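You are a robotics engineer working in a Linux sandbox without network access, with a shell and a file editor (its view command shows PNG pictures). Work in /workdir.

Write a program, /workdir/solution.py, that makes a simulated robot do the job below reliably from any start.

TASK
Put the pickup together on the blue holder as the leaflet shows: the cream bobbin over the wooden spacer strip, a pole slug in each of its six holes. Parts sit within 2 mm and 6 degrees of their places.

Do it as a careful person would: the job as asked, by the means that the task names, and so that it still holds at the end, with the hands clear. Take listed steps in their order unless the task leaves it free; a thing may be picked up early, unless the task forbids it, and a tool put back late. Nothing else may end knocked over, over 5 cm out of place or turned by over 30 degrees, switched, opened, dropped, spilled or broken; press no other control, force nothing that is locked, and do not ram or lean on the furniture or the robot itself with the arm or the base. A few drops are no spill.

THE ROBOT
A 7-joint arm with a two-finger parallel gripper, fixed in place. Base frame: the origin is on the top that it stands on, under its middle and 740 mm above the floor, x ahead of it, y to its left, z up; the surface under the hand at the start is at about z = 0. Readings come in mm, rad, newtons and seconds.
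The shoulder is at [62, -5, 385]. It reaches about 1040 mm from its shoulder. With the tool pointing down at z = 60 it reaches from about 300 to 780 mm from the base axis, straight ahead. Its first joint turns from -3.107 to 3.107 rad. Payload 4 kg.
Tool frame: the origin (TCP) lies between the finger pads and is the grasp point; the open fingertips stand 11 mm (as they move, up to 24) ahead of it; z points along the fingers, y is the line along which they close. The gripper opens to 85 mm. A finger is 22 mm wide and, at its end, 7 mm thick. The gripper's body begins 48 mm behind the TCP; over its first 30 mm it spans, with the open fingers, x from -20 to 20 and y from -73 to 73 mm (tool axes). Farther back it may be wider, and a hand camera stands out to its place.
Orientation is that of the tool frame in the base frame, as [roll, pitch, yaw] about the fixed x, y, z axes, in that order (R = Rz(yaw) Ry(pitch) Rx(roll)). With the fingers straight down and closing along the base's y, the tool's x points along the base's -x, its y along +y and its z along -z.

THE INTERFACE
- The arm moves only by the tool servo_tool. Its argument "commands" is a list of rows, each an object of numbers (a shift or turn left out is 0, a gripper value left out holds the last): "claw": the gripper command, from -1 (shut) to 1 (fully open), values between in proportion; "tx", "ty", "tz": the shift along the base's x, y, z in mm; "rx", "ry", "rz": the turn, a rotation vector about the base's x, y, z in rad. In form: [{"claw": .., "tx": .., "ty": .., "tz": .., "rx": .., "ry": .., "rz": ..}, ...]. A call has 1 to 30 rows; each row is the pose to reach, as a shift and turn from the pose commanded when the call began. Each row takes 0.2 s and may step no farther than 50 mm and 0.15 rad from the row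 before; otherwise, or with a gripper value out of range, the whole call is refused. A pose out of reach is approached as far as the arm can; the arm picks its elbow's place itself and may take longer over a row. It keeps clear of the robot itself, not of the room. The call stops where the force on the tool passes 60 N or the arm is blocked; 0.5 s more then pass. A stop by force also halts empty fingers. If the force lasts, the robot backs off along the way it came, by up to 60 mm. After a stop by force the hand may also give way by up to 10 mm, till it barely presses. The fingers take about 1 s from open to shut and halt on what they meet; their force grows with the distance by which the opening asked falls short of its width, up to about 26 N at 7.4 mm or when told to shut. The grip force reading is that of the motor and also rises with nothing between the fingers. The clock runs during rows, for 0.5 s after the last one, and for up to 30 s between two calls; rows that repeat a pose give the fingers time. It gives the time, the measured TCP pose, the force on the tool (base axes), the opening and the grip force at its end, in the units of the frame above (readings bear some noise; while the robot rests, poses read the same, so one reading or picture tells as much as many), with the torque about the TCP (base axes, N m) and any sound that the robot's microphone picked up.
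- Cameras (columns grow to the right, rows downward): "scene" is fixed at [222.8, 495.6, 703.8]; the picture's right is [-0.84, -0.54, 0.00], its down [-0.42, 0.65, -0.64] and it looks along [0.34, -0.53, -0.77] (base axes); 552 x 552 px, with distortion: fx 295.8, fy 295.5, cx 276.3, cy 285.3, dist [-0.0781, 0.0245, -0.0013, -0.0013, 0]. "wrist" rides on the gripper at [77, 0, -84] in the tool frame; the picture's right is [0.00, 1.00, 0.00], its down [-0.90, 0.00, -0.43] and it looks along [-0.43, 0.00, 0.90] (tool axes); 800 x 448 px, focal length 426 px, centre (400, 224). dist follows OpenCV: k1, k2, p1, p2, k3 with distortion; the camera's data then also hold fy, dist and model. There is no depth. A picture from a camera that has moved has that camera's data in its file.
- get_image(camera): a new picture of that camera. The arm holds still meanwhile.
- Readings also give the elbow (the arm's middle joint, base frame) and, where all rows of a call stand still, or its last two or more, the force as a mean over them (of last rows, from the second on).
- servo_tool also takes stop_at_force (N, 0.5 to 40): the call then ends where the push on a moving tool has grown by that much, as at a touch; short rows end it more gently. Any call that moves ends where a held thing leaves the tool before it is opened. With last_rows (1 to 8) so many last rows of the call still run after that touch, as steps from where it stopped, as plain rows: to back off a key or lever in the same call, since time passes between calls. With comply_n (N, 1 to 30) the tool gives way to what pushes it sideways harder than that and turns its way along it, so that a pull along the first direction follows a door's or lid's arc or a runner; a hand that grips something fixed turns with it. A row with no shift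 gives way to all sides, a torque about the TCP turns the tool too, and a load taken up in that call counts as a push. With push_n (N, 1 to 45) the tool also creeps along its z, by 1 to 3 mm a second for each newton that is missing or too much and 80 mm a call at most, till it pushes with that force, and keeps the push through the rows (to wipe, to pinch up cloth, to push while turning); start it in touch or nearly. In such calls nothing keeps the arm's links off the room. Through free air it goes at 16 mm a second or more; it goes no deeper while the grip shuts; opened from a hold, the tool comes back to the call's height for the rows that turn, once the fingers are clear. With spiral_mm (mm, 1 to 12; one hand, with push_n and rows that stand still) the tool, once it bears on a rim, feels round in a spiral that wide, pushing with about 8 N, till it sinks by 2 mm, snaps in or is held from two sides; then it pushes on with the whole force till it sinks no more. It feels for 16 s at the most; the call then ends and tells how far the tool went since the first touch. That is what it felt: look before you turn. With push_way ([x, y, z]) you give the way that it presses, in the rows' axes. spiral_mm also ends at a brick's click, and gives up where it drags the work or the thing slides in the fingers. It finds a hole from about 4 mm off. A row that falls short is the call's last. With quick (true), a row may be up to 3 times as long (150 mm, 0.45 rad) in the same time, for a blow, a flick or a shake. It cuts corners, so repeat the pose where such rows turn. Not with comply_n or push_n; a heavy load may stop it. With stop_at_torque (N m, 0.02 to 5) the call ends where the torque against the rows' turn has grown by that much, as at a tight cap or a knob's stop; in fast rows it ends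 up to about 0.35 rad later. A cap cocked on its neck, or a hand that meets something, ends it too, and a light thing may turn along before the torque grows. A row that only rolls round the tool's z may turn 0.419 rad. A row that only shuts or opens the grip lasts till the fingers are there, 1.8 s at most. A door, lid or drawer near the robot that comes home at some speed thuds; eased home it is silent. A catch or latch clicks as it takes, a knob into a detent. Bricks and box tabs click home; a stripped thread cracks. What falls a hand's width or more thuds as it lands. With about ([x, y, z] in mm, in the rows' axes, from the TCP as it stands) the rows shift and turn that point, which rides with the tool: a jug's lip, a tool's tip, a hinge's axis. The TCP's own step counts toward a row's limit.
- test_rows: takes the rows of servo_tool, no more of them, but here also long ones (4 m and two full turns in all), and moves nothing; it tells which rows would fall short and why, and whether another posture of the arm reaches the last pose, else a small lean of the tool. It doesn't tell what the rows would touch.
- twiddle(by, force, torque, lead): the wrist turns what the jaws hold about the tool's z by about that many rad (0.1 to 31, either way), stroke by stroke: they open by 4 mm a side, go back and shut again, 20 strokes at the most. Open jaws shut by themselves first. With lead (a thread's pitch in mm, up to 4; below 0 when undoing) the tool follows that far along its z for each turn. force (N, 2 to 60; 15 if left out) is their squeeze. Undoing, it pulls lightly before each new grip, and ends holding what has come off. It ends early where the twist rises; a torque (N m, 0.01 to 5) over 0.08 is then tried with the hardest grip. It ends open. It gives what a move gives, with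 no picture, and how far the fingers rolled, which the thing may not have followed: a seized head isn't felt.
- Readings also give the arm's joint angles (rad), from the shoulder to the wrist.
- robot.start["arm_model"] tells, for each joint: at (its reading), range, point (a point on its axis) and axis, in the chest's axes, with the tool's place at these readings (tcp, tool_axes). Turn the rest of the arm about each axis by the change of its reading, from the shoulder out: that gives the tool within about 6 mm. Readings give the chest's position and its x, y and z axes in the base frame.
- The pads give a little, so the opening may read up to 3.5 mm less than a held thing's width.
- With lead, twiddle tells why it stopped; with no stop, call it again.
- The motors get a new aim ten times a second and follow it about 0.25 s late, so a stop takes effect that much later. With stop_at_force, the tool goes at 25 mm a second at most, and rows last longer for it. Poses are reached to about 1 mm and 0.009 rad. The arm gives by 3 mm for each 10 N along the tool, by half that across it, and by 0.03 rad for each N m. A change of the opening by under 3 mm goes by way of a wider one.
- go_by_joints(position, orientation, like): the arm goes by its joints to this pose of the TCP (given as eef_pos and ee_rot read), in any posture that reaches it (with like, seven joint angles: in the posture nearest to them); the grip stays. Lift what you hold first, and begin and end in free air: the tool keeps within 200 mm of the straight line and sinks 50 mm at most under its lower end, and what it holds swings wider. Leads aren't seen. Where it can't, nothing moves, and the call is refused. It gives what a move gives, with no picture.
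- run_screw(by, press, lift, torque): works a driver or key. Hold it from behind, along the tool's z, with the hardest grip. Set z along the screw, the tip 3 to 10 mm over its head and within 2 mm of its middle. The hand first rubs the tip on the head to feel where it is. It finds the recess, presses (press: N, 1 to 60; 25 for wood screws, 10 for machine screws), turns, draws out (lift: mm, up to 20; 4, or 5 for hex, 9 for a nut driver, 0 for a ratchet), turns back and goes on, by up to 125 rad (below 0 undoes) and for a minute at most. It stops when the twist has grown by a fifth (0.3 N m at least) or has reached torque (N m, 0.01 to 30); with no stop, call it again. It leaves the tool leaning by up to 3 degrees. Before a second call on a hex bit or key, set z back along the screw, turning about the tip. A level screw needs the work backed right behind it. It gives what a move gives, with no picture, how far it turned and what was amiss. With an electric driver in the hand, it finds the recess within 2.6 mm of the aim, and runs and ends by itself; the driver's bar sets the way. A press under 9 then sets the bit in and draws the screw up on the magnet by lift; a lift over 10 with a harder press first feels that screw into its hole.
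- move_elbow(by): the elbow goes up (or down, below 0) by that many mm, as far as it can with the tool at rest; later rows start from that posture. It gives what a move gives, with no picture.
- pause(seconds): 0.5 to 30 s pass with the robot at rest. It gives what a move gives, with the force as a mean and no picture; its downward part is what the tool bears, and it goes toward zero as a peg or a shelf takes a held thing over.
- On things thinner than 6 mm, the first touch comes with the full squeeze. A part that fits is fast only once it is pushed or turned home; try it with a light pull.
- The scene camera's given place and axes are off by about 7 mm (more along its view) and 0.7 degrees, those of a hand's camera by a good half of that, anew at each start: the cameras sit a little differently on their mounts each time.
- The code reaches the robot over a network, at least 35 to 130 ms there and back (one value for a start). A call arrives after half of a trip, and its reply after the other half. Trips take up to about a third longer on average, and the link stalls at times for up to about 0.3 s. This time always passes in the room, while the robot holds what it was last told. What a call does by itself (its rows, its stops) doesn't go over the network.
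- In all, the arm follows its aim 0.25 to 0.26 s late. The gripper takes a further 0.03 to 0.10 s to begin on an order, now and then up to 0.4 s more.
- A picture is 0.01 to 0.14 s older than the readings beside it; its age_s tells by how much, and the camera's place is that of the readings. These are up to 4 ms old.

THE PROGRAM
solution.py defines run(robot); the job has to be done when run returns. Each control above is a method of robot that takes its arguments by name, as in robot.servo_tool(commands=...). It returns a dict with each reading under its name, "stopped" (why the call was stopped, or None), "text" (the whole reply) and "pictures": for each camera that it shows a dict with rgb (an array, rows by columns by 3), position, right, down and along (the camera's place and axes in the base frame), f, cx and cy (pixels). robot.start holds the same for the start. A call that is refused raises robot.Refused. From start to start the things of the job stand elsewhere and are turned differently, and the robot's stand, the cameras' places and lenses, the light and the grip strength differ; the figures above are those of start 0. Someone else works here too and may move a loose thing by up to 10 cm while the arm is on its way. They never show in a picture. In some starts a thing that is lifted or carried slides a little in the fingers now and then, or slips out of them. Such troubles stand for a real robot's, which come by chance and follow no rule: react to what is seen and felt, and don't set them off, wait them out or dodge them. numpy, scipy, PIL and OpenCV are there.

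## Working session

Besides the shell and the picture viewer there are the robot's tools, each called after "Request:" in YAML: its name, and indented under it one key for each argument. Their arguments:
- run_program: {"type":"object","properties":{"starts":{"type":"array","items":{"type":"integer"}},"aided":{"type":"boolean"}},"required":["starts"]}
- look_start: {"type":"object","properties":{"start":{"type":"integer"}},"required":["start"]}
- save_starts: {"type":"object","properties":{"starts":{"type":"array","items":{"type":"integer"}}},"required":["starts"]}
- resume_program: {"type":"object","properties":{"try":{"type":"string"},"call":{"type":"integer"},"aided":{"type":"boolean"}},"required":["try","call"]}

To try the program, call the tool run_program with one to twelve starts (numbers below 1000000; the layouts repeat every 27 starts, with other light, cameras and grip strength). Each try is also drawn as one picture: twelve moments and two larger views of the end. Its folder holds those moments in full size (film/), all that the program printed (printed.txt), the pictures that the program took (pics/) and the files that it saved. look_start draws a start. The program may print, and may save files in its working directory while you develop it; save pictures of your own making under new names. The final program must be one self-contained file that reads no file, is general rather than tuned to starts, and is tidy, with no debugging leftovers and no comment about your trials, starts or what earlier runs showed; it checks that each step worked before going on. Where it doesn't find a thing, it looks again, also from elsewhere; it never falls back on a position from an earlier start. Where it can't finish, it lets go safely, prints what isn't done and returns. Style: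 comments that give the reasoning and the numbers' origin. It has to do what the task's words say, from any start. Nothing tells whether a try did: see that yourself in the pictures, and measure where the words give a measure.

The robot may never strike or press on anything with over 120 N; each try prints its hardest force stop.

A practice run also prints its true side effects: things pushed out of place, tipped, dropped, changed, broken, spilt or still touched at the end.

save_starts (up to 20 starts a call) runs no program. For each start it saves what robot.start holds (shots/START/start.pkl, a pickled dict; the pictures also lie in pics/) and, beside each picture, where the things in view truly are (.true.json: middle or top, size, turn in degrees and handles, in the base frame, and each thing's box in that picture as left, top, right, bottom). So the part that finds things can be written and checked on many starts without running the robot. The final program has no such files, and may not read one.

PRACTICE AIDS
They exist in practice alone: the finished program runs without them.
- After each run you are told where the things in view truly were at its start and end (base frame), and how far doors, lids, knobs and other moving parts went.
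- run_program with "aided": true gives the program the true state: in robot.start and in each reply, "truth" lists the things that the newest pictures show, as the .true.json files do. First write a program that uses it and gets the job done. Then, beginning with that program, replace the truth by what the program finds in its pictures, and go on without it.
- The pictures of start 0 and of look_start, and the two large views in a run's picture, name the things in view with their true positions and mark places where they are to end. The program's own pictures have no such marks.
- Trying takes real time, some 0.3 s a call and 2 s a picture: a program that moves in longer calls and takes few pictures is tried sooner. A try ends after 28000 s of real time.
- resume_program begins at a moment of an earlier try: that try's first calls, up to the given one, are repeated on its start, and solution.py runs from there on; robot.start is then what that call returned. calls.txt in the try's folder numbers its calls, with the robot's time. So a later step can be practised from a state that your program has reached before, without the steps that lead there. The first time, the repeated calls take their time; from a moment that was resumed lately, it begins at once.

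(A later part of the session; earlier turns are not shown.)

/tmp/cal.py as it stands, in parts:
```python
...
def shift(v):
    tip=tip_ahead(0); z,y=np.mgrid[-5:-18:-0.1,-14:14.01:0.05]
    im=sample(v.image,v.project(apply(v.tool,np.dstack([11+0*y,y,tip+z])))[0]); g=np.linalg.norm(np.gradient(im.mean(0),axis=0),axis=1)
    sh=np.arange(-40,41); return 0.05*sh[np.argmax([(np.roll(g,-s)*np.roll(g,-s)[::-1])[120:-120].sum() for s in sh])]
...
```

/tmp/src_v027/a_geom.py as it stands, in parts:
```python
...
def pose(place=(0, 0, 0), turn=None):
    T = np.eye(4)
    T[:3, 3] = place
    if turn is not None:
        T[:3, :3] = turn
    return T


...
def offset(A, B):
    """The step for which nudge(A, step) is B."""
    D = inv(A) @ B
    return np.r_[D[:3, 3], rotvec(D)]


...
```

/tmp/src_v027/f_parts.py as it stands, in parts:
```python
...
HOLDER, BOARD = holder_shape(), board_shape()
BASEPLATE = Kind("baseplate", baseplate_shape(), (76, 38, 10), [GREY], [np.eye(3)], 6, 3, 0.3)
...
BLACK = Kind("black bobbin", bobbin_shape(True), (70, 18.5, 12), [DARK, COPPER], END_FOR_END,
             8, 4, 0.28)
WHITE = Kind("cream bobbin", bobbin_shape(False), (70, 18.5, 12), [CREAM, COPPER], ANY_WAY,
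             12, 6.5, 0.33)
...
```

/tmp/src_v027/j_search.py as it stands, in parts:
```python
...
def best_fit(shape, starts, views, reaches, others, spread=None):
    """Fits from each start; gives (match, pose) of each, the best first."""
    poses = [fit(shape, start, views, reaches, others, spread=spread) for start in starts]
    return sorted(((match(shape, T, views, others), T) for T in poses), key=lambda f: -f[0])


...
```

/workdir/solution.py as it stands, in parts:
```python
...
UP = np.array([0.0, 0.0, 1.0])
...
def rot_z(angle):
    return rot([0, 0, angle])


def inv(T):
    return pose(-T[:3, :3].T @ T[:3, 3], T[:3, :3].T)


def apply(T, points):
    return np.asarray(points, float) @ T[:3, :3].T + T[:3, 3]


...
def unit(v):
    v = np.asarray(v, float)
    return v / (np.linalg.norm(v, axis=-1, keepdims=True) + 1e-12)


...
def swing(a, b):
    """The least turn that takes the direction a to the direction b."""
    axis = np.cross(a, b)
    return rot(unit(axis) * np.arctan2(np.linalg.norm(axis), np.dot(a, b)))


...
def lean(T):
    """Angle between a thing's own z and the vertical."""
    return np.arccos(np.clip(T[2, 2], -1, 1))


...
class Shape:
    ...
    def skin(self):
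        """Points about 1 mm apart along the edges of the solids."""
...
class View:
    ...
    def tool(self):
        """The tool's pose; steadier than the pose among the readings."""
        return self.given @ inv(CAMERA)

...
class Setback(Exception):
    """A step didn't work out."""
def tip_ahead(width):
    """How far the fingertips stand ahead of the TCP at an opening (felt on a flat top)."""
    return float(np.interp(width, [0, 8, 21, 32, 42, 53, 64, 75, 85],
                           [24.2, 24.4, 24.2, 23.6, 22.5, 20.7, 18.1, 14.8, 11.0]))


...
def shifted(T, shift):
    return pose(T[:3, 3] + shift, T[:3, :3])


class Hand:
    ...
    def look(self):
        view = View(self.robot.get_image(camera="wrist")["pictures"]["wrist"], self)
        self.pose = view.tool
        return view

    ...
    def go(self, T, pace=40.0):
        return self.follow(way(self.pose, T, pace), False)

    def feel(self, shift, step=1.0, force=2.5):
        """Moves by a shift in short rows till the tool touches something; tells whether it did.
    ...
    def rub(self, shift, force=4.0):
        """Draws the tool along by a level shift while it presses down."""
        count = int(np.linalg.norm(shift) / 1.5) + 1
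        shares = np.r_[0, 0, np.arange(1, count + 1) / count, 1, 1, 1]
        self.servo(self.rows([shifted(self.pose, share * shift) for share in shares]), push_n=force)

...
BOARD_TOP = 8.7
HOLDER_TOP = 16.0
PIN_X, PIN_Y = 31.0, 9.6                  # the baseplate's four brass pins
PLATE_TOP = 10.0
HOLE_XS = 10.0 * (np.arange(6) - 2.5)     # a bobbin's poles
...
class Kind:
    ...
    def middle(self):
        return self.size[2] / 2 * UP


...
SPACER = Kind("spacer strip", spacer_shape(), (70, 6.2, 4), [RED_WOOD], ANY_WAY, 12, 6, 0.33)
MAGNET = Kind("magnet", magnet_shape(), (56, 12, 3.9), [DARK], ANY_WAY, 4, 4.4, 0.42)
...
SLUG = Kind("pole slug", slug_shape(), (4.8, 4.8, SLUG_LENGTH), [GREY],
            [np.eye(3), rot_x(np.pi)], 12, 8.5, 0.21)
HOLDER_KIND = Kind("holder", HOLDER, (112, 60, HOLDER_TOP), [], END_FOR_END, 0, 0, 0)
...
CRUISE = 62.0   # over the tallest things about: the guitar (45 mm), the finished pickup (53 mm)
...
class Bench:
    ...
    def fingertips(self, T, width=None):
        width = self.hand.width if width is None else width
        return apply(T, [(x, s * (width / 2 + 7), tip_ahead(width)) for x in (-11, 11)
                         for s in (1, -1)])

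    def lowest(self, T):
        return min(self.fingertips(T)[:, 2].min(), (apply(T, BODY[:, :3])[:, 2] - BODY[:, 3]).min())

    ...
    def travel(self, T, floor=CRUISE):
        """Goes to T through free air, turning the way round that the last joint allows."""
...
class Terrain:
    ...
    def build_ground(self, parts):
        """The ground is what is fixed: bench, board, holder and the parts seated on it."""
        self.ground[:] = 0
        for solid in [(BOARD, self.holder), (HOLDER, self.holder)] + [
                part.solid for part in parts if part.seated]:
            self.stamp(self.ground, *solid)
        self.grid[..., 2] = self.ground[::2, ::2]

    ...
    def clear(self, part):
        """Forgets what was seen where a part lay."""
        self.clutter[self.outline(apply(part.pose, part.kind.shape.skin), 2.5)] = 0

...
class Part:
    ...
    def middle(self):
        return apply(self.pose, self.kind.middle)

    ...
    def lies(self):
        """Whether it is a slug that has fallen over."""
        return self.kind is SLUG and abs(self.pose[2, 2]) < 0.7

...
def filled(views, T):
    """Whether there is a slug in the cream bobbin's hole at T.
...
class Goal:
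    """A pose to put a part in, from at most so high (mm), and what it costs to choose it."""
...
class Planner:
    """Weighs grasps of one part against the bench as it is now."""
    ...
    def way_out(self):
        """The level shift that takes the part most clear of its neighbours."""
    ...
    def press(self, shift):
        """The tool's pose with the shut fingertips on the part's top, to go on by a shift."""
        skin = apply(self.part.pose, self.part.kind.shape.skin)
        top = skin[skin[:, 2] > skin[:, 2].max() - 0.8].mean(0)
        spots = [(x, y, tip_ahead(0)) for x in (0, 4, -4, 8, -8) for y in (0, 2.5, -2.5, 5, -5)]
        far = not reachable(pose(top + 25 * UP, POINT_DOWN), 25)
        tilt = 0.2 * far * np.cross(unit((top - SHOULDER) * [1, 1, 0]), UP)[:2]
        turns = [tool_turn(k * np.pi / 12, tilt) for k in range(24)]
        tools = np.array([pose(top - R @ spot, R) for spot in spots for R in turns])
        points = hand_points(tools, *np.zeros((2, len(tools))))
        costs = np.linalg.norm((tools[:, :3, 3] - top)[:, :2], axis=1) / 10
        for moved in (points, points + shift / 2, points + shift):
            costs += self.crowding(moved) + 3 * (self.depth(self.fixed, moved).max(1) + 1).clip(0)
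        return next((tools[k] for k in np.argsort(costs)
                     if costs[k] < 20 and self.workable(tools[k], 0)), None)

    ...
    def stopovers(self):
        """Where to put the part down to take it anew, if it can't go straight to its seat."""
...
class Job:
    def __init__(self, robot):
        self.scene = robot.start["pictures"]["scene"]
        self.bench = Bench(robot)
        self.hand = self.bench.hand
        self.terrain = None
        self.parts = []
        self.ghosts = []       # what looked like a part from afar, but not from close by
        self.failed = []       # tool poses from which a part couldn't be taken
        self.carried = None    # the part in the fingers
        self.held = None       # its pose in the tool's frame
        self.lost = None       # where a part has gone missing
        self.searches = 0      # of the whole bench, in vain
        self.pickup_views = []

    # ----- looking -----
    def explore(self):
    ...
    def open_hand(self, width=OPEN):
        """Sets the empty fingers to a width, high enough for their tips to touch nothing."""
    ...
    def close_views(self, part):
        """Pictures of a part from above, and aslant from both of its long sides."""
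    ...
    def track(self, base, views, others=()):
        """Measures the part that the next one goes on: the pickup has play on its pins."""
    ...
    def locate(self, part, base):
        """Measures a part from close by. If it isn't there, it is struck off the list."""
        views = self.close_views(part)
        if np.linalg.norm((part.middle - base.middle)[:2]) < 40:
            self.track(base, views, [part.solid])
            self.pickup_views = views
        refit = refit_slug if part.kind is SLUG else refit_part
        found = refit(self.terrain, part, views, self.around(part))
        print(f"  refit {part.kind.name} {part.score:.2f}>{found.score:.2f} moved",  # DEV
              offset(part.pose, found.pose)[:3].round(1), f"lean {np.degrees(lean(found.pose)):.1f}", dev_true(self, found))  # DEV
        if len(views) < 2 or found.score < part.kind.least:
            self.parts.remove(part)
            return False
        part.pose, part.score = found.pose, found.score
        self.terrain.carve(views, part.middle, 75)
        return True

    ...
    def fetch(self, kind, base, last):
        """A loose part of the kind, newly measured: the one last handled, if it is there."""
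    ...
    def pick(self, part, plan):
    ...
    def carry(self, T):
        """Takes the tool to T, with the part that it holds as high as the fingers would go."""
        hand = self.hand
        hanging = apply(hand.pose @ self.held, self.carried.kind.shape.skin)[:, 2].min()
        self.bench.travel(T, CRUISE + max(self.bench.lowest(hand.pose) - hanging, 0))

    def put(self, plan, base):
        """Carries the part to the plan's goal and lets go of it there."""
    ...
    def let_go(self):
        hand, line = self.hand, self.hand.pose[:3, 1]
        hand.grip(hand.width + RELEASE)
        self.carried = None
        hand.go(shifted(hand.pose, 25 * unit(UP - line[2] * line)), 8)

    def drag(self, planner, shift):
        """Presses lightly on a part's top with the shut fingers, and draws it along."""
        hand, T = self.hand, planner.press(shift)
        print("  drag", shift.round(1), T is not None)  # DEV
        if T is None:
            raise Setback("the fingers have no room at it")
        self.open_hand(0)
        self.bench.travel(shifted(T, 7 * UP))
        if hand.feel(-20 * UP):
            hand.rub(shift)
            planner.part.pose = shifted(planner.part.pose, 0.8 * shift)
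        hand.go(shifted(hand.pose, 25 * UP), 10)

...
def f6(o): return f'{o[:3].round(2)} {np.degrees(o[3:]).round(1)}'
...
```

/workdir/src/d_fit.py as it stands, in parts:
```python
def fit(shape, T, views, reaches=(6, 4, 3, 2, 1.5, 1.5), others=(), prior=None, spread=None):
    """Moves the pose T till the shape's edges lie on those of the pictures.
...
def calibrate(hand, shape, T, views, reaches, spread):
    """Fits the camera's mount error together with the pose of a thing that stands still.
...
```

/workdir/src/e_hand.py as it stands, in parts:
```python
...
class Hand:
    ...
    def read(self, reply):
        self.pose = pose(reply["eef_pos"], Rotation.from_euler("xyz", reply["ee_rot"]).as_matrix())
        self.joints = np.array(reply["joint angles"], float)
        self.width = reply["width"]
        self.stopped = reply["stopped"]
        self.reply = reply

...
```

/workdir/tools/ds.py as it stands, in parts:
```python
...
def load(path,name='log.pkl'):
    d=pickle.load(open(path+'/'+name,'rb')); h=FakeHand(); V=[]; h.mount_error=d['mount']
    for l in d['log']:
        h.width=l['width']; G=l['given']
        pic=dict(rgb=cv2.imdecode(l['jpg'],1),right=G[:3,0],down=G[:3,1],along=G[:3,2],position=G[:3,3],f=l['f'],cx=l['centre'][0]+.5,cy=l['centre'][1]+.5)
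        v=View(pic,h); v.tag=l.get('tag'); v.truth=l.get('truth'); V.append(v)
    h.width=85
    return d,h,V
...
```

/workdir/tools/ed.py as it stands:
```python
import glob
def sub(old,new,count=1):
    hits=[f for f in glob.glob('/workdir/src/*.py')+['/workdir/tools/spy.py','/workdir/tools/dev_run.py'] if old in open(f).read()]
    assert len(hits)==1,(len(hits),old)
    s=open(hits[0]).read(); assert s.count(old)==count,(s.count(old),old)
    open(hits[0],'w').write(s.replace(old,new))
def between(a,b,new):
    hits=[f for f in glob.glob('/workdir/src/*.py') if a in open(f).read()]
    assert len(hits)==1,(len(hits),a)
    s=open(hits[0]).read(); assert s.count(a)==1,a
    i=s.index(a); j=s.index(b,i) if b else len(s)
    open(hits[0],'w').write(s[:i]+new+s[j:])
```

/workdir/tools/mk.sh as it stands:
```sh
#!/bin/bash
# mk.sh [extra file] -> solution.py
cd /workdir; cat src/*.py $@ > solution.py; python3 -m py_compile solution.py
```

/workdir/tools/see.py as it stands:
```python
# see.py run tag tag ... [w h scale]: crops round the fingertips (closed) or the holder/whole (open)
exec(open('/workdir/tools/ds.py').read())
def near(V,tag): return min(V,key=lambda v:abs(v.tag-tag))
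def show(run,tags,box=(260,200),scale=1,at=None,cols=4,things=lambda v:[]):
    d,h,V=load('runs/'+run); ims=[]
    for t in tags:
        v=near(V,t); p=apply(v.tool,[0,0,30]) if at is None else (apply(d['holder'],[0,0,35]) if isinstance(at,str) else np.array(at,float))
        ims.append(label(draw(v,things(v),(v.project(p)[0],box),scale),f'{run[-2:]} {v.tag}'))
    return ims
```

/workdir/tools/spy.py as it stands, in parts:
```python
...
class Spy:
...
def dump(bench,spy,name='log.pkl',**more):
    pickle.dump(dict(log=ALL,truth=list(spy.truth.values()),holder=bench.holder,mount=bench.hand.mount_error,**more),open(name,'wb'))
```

View /workdir/pics/m.png

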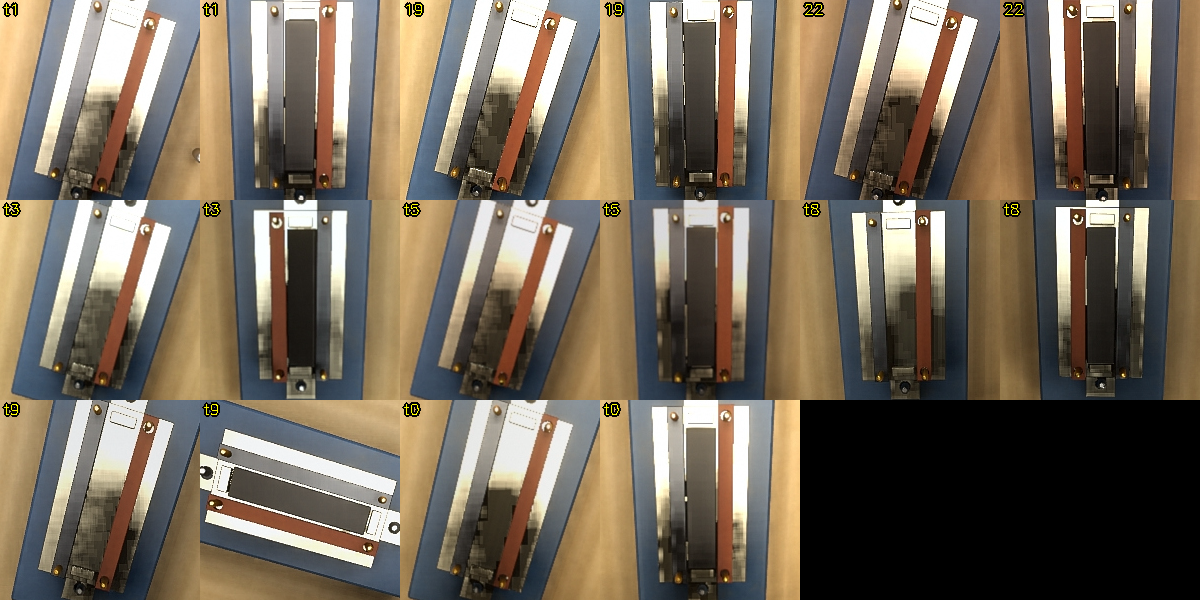

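```bash
cd /workdir; cat > /tmp/fin.py <<'E'
exec(open('/workdir/tools/see.py').read())
import glob,re
for run in sys.argv[1:]:
    txt=open(run+'/out.txt').read()
    if 'DONE' not in txt: continue
    d,h,V=load(run); H=d['holder']; k=[i for i,v in enumerate(V) if v.width<1][0]
    H=calibrate(h,HOLDER,H,V[k-6:k+19],(6,4,3,2,1.5,1.5),[20, 20, 0.02, 1e-4, 1e-4, 0.1])
    views=V[-3:]; sp=[1.5,1.5,0.02,2e-4,2e-4,0.03]
    N={'P':(BASEPLATE,[0,0,16]),'B':(BLACK,[0,-9.6,30]),'C':(WHITE,[0,9.6,30])}; out={}
    H2=fit(HOLDER,H,views,(4,3,2,1.5),[(k.shape,H@pose(p)) for k,p in N.values()],spread=sp)
    for n,(kind,p) in N.items():
        sc,T=best_fit(kind.shape,[H@pose(p)@pose([x,y,0]) for x in(-1,1) for y in (-1,1)],views,(4,3,2,1.5,1.5),[(k.shape,H@pose(q)) for k,q in N.values() if k is not kind],sp)[0]
        o=offset(H2@pose(p),T); out[n]=f'{sc:.2f} {o[:2].round(1)} {np.degrees(o[5]):.1f}'
    print(run[5:],offset(H,H2)[:2].round(1),out)
E
python3 /tmp/fin.py runs/027* runs/025_start0 runs/025_start6; ls runs/027_start8; cat runs/027_start8/*.json 2>/dev/null | head -30
```

```text
027_start1 [-0.3 -0.2] {'P': '0.63 [0.5 0.8] -0.3', 'B': '0.59 [ 0.6 -0.1] 0.2', 'C': '0.72 [0.2 0.4] 0.1'}
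027_start15 [-0.1  0.3] {'P': '0.71 [ 0.3 -0.4] -0.1', 'B': '0.33 [-1.  -0.2] -0.2', 'C': '0.16 [-0.7  0.3] 0.0'}
027_start19 [-0.1 -0.1] {'P': '0.72 [-0.9 -0.4] 0.2', 'B': '0.66 [-0.9 -0.5] 0.2', 'C': '0.71 [-1.3 -0.9] 0.2'}
027_start22 [-0.1 -0. ] {'P': '0.66 [-0.5  0.4] 0.0', 'B': '0.61 [-0.6  0.5] -0.1', 'C': '0.65 [-0.9 -0.5] 0.0'}
027_start3 [-0.1 -0.2] {'P': '0.57 [0.  0.9] -0.1', 'B': '0.55 [-0.1  1. ] -0.0', 'C': '0.76 [0.7 1.2] -0.0'}
027_start4 [-0.2  0.3] {'P': '0.08 [0.6 0.5] 0.2', 'B': '0.03 [ 1.6 -1.6] -0.1', 'C': '0.10 [0.7 2.4] -0.2'}
027_start5 [ 0.  -0.1] {'P': '0.52 [-0.8 -0.4] -0.4', 'B': '0.61 [-1.3 -0.3] 0.2', 'C': '0.73 [-1.1 -0.8] -0.3'}
027_start8 [-0.6 -0.2] {'P': '0.65 [-0.6 -0.5] -0.2', 'B': '0.57 [-0.7 -0.3] -0.2', 'C': '0.69 [-1.  -1.1] -0.0'}
027_start9 [ 0.1 -0.1] {'P': '0.77 [-0.8  0.5] 0.1', 'B': '0.58 [-0.5  0.9] 0.1', 'C': '0.70 [-0.7  0.6] 0.6'}
025_start0 [ 0.2 -0. ] {'P': '0.52 [-0.5  0.9] -0.1', 'B': '0.55 [-0.9 -0. ] 0.2', 'C': '0.54 [-0.7  1.4] -0.4'}
025_start6 [-0.1  0.1] {'P': '0.67 [ 0.5 -0.1] -0.2', 'B': '0.56 [ 0.1 -0.9] 0.1', 'C': '0.70 [-0.1  0.4] -0.2'}
calls.txt
film
film.png
log.pkl
out.txt
pics
printed.txt
solution.py
```

```bash
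cd /workdir; cat > /tmp/e.py <<'E'
exec(open('/workdir/tools/ed.py').read())
sub('''        top = skin[skin[:, 2] > skin[:, 2].max() - 0.8].mean(0)
''','''        top = skin[skin[:, 2] > skin[:, 2].max() - 0.8].mean(0)
        if self.part.tilt < 0.15:
            top[:2] = self.part.middle[:2]
''')
between('    def drag(self, planner','', '''    def drag(self, planner, shift, flush=-np.inf):
        """Presses lightly on a part's top with the shut fingers, and draws it along.

        If they get down to the flush height, the part is left where it is; tells whether so.
        """
        hand, T = self.hand, planner.press(shift)
        print("  drag", shift.round(1), T is not None)  # DEV
        if T is None:
            raise Setback("the fingers have no room at it")
        self.open_hand(0)
        self.bench.travel(shifted(T, 7 * UP))
        touched = hand.feel(-20 * UP)
        height = self.bench.fingertips(hand.look().tool)[:, 2].min()
        print(f"  felt {height - flush:.2f}")  # DEV
        if touched and height > flush:
            hand.rub(shift)
            planner.part.pose = shifted(planner.part.pose, 0.8 * shift)
        hand.go(shifted(hand.pose, 25 * UP), 10)
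        return touched and height <= flush

    def recover(self, plan):
        """After a setback: puts back what is still in the fingers, and gets them clear."""
        hand, part = self.hand, self.carried
        if part and hand.width > 0.6:
            with suppress(Setback):
                self.carry(shifted(plan.tool, 12 * UP))
        if part and hand.width > 0.6:
            hand.feel((BOARD_TOP - hand.pose[2, 3]) * UP, 2, 4)
            part.pose = hand.pose @ self.held
            self.failed.append(plan.tool)
        elif part:
            self.parts.remove(part)
            self.lost = hand.pose[:3, 3]
        if part:
            self.let_go()
        self.rise()

    def rise(self):
        """Takes the hand straight up to the height at which it touches nothing."""
        hand = self.hand
        for _ in range(2):
            lack = CRUISE - self.bench.lowest(hand.pose)
            if lack > 3:
                hand.go(shifted(hand.pose, lack * UP), 20)

    # ----- the steps -----

    def fit_in(self, kind, base, seat):
        """Gets a part of a kind into a seat, which is given in the frame of the part under it."""
        part, plan, coaxed, misfits, self.searches = None, None, 0, 0, 0
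        unsure = False
        for _ in range(20):
            try:
                print(f"== {kind.name} call {self.hand.robot.calls} t {self.hand.reply['clock']:.0f}")  # DEV
                part = unsure and self.in_seat(kind, base, seat) or self.fetch(kind, base, part)
                goal, unsure = base.pose @ seat, False
                miss = self.miss(part, goal)
                planner = Planner(self.bench, self.terrain, part, self.parts, self.failed)
                sits = self.sits(part, miss)
                if not sits and coaxed < 3 and self.all_but_in(part, miss):
                    coaxed += 1
                    if not self.coax(planner, goal, miss):
                        continue
                elif not sits:
                    part.troubles += 1
                    plan = self.plan_for(planner, goal, misfits)
                    if plan:
                        self.pick(part, plan)
                        misfits += plan.goal.seat
                        self.put(plan, base)
                        coaxed = 0
                    continue
                # It rests on level faces, which tells its height better than the pictures do.
                part.pose, part.seated = goal @ pose([*miss[:2], 0], rot_z(miss[5])), True
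                self.terrain.build_ground(self.parts)
                return part
            except Setback as setback:
                print(f"{kind.name}: {setback}")
                self.recover(plan)
                unsure = kind is SLUG or self.lost is not None
                if part in self.parts and part.troubles > 2 and part.score < kind.least + 0.1:
                    self.parts.remove(part)
                    self.ghosts.append(part)
                if self.searches == 2:
                    break
        raise Setback(f"the {kind.name} couldn't be put in")

    def in_seat(self, kind, base, seat):
        """The part that is in a seat, or None. One that slipped may have fallen in by itself."""
        part = Part(kind, base.pose @ seat, 0)
        part.placed = True
        self.parts.append(part)
        if not self.locate(part, base):
            return None
        self.parts = [other for other in self.parts
                      if other is part or np.linalg.norm(other.middle - part.middle) > 3
                      or other.kind is not kind]
        self.lost = None
        return part

    def plan_for(self, planner, goal, misfits):
        """How to take a part to its seat or a stopover. If it is hemmed in, it is drawn clear."""
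        part, kind = planner.part, planner.part.kind
        # A lying slug is stood up first, since its place in the pads' corners is unsure. Any part
        # that leans is laid flat first, once it has failed to go in.
        spins = np.arange(4 * (not part.lies)) * np.pi / 2 if kind is SLUG else [0]
        doubt = 4.0 * misfits * (part.tilt > 0.1)
        plan = planner.plan([Goal(goal @ pose(turn=rot_z(spin)) @ turn, kind.drop, doubt, True)
                             for turn in kind.turns for spin in spins] + planner.stopovers())
        if plan is None:
            # Drawn along on the pickup, it would take the other parts with it.
            if self.terrain.read(self.terrain.ground, part.middle) > BOARD_TOP + 20:
                raise Setback("the fingers have no room at it")
            self.drag(planner, planner.way_out())
        if plan: print(f"  plan cost {plan.cost:.2f} goal {plan.goal.cost} w {plan.width:.1f} open {plan.opening:.1f} tip", apply(inv(plan.held), [0, 0, tip_ahead(plan.width)]).round(1), f"lift {plan.lift:.1f} lean {np.degrees(np.arccos(min(1, -plan.tool[2, 2]))):.0f}")  # DEV
        return plan

    def miss(self, part, goal):
        """The step from a seat to the part, whichever way round it lies."""
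        T = min((part.pose @ turn for turn in part.kind.turns),
                key=lambda T: lean(T) if part.kind is SLUG else np.linalg.norm(offset(goal, T)[3:]))
        if part.kind is SLUG:
            T = pose(T[:3, 3], swing(UP, T[:3, 2]) @ goal[:3, :3])
        if np.linalg.norm(offset(goal, T)[:3]) < 30: print("  miss", f6(offset(goal, T)))  # DEV
        return offset(goal, T)

    def sits(self, part, miss):
        """Whether the pictures show a part in its seat, within the task's 2 mm and 6 degrees.

        The dark magnet's height reads up to 2.5 mm too high, so that it has to be felt. The
        spacer's roll reads up to 0.09 rad where there is none.
        """
        roll = 0.17 if part.kind is SPACER else 0.07
        return (part.kind is not MAGNET and np.hypot(*miss[:2]) < 1.8 and -2.5 < miss[2] < 1.5
                and (np.abs(miss[3:]) < [roll, 0.03, 0.07]).all())

    def all_but_in(self, part, miss):
        """Whether a push could seat a part. The magnet can slide along its slot."""
        along = 25 if part.kind is MAGNET else 4
        return np.hypot(miss[0] / along, miss[1] / 4) < 1 and miss[2] < 10 and abs(miss[5]) < 0.15

    def coax(self, planner, goal, miss):
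        """Draws a part toward its seat, away from the end or side that is up.

        Tells whether it was the magnet, and already flush with the keeper bar and the spacer.
        """
        astray = miss[:2] + [-20 * miss[4], 3 * miss[3]]
        flush = -np.inf
        if planner.part.kind is MAGNET and np.hypot(*miss[:2]) < 2.5:
            flush = goal[2, 3] + MAGNET.size[2] + 0.8
        # The pads give by about 1 mm before the part follows.
        return self.drag(planner, goal[:3, :2] @ -(astray + unit(astray)), flush)

    def build(self):
        """The leaflet's steps in their order."""
        self.explore()
        print([(p.kind.name, round(float(p.score), 2)) for p in self.parts])  # DEV
        holder = Part(HOLDER_KIND, self.bench.holder, 1)
        plate = self.fit_in(BASEPLATE, holder, pose([0, 0, HOLDER_TOP]))
        spacer = self.fit_in(SPACER, plate, pose([0, PIN_Y, PLATE_TOP]))
        slot = (offset(plate.pose, spacer.pose)[1] - PIN_Y - 0.1) / 2
        self.fit_in(MAGNET, plate, pose([0, slot, PLATE_TOP]))
        self.fit_in(BLACK, plate, pose([0, -PIN_Y, PLATE_TOP + 4]))
        cream = self.fit_in(WHITE, plate, pose([0, PIN_Y, PLATE_TOP + 4]))
        for x in HOLE_XS:
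            self.fit_in(SLUG, cream, pose([x, 0, 0]))
        self.inspect(cream)

    def inspect(self, cream):
        """A last look at the whole, in case a later step has undone an earlier one."""
        views = self.close_views(cream)
        self.track(cream, views)
        for part in self.parts:
            if not part.seated or part.kind in (SPACER, MAGNET):   # these two are covered now
                continue
            others = [other.solid for other in self.parts if other.seated and other is not part]
            if part.kind is SLUG:
                part.seated = filled(views, part.pose)
            else:
                score, T = best_fit(part.kind.shape, [part.pose], views, (4, 3, 2, 1.5), others)[0]
                part.seated = score > 0.3 and self.sits(part, offset(part.pose, T))
                print(f"  last {part.kind.name} {score:.2f}", f6(offset(part.pose, T)), f6(offset(self.bench.holder, T)))  # DEV

    def left_to_do(self):
        """The names of the parts that aren't known to be in their seats."""
        names = [kind.name for kind in (BASEPLATE, SPACER, MAGNET, BLACK, WHITE, *[SLUG] * 6)]
        for part in self.parts:
            if part.seated:
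                names.remove(part.kind.name)
        return names

    def leave(self):
        """Sets down what the fingers may still hold, and takes the open hand clear."""
        if self.carried:
            self.hand.feel((BOARD_TOP - self.hand.pose[2, 3]) * UP, 2, 4)
            self.let_go()
        self.rise()
        self.open_hand()


def run(robot):
    job = Job(robot)
    try:
        job.build()
    except Setback as setback:
        print(f"Stopped: {setback}.")
    with suppress(Setback):
        job.leave()
    names = job.left_to_do()
    print("Not in place: " + ", ".join(names) + "." if names else "The pickup is put together.")
''')
sub("        self.pickup_views = []\n","")
sub("            self.pickup_views = views\n","")
sub('''            self.track(base, views, [part.solid])
''','''            self.track(base, views, [part.solid])
''')
E
python3 /tmp/e.py; cat > tools/dev_run.py <<'E'


_run=run
def run(robot):
    robot=Spy(robot); t=time.time(); jobs=[]
    out=open('out.txt','w')
    import builtins
    def pr(*a,**k):
        builtins.print(*a,file=out,flush=True)
        if a and not str(a[0]).startswith((' ','=','[')): builtins.print(*a)
    globals()['print']=pr
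    init=Job.__init__
    def keep(s,r): init(s,r); jobs.append(s)
    Job.__init__=keep
    try:
        _run(robot); print('t',round(time.time()-t),'cpu',round(time.process_time()),'calls',robot.calls)
    except Exception: print(traceback.format_exc()[-600:])
    finally: dump(jobs[0].bench,robot)
E
tools/mk.sh tools/spy.py tools/dev_run.py && grep -n "^def run" solution.py; cat tools/lib.py | head -20
```

```text
2347:def run(robot):
2386:def run(robot):
import glob
def source(upto='z'):
    return ''.join(open(f).read() for f in sorted(glob.glob('/workdir/src/*.py')) if f.split('/')[-1][0]<=upto)
```

```bash
cd /workdir; cat > /tmp/e.py <<'E'
exec(open('/workdir/tools/ed.py').read())
sub('''        for x in HOLE_XS:
            self.fit_in(SLUG, cream, pose([x, 0, 0]))
        self.inspect(cream)
''','''        slugs = {}
        for _ in range(2):
            todo = [x for x in HOLE_XS if x not in slugs or not slugs[x].seated]
            for x in todo:
                slugs[x] = self.fit_in(SLUG, cream, pose([x, 0, 0]))
            if todo:
                self.inspect(cream)
''')
E
python3 /tmp/e.py; tools/mk.sh tools/spy.py tools/dev_run.py
```

```text
(no output)
```

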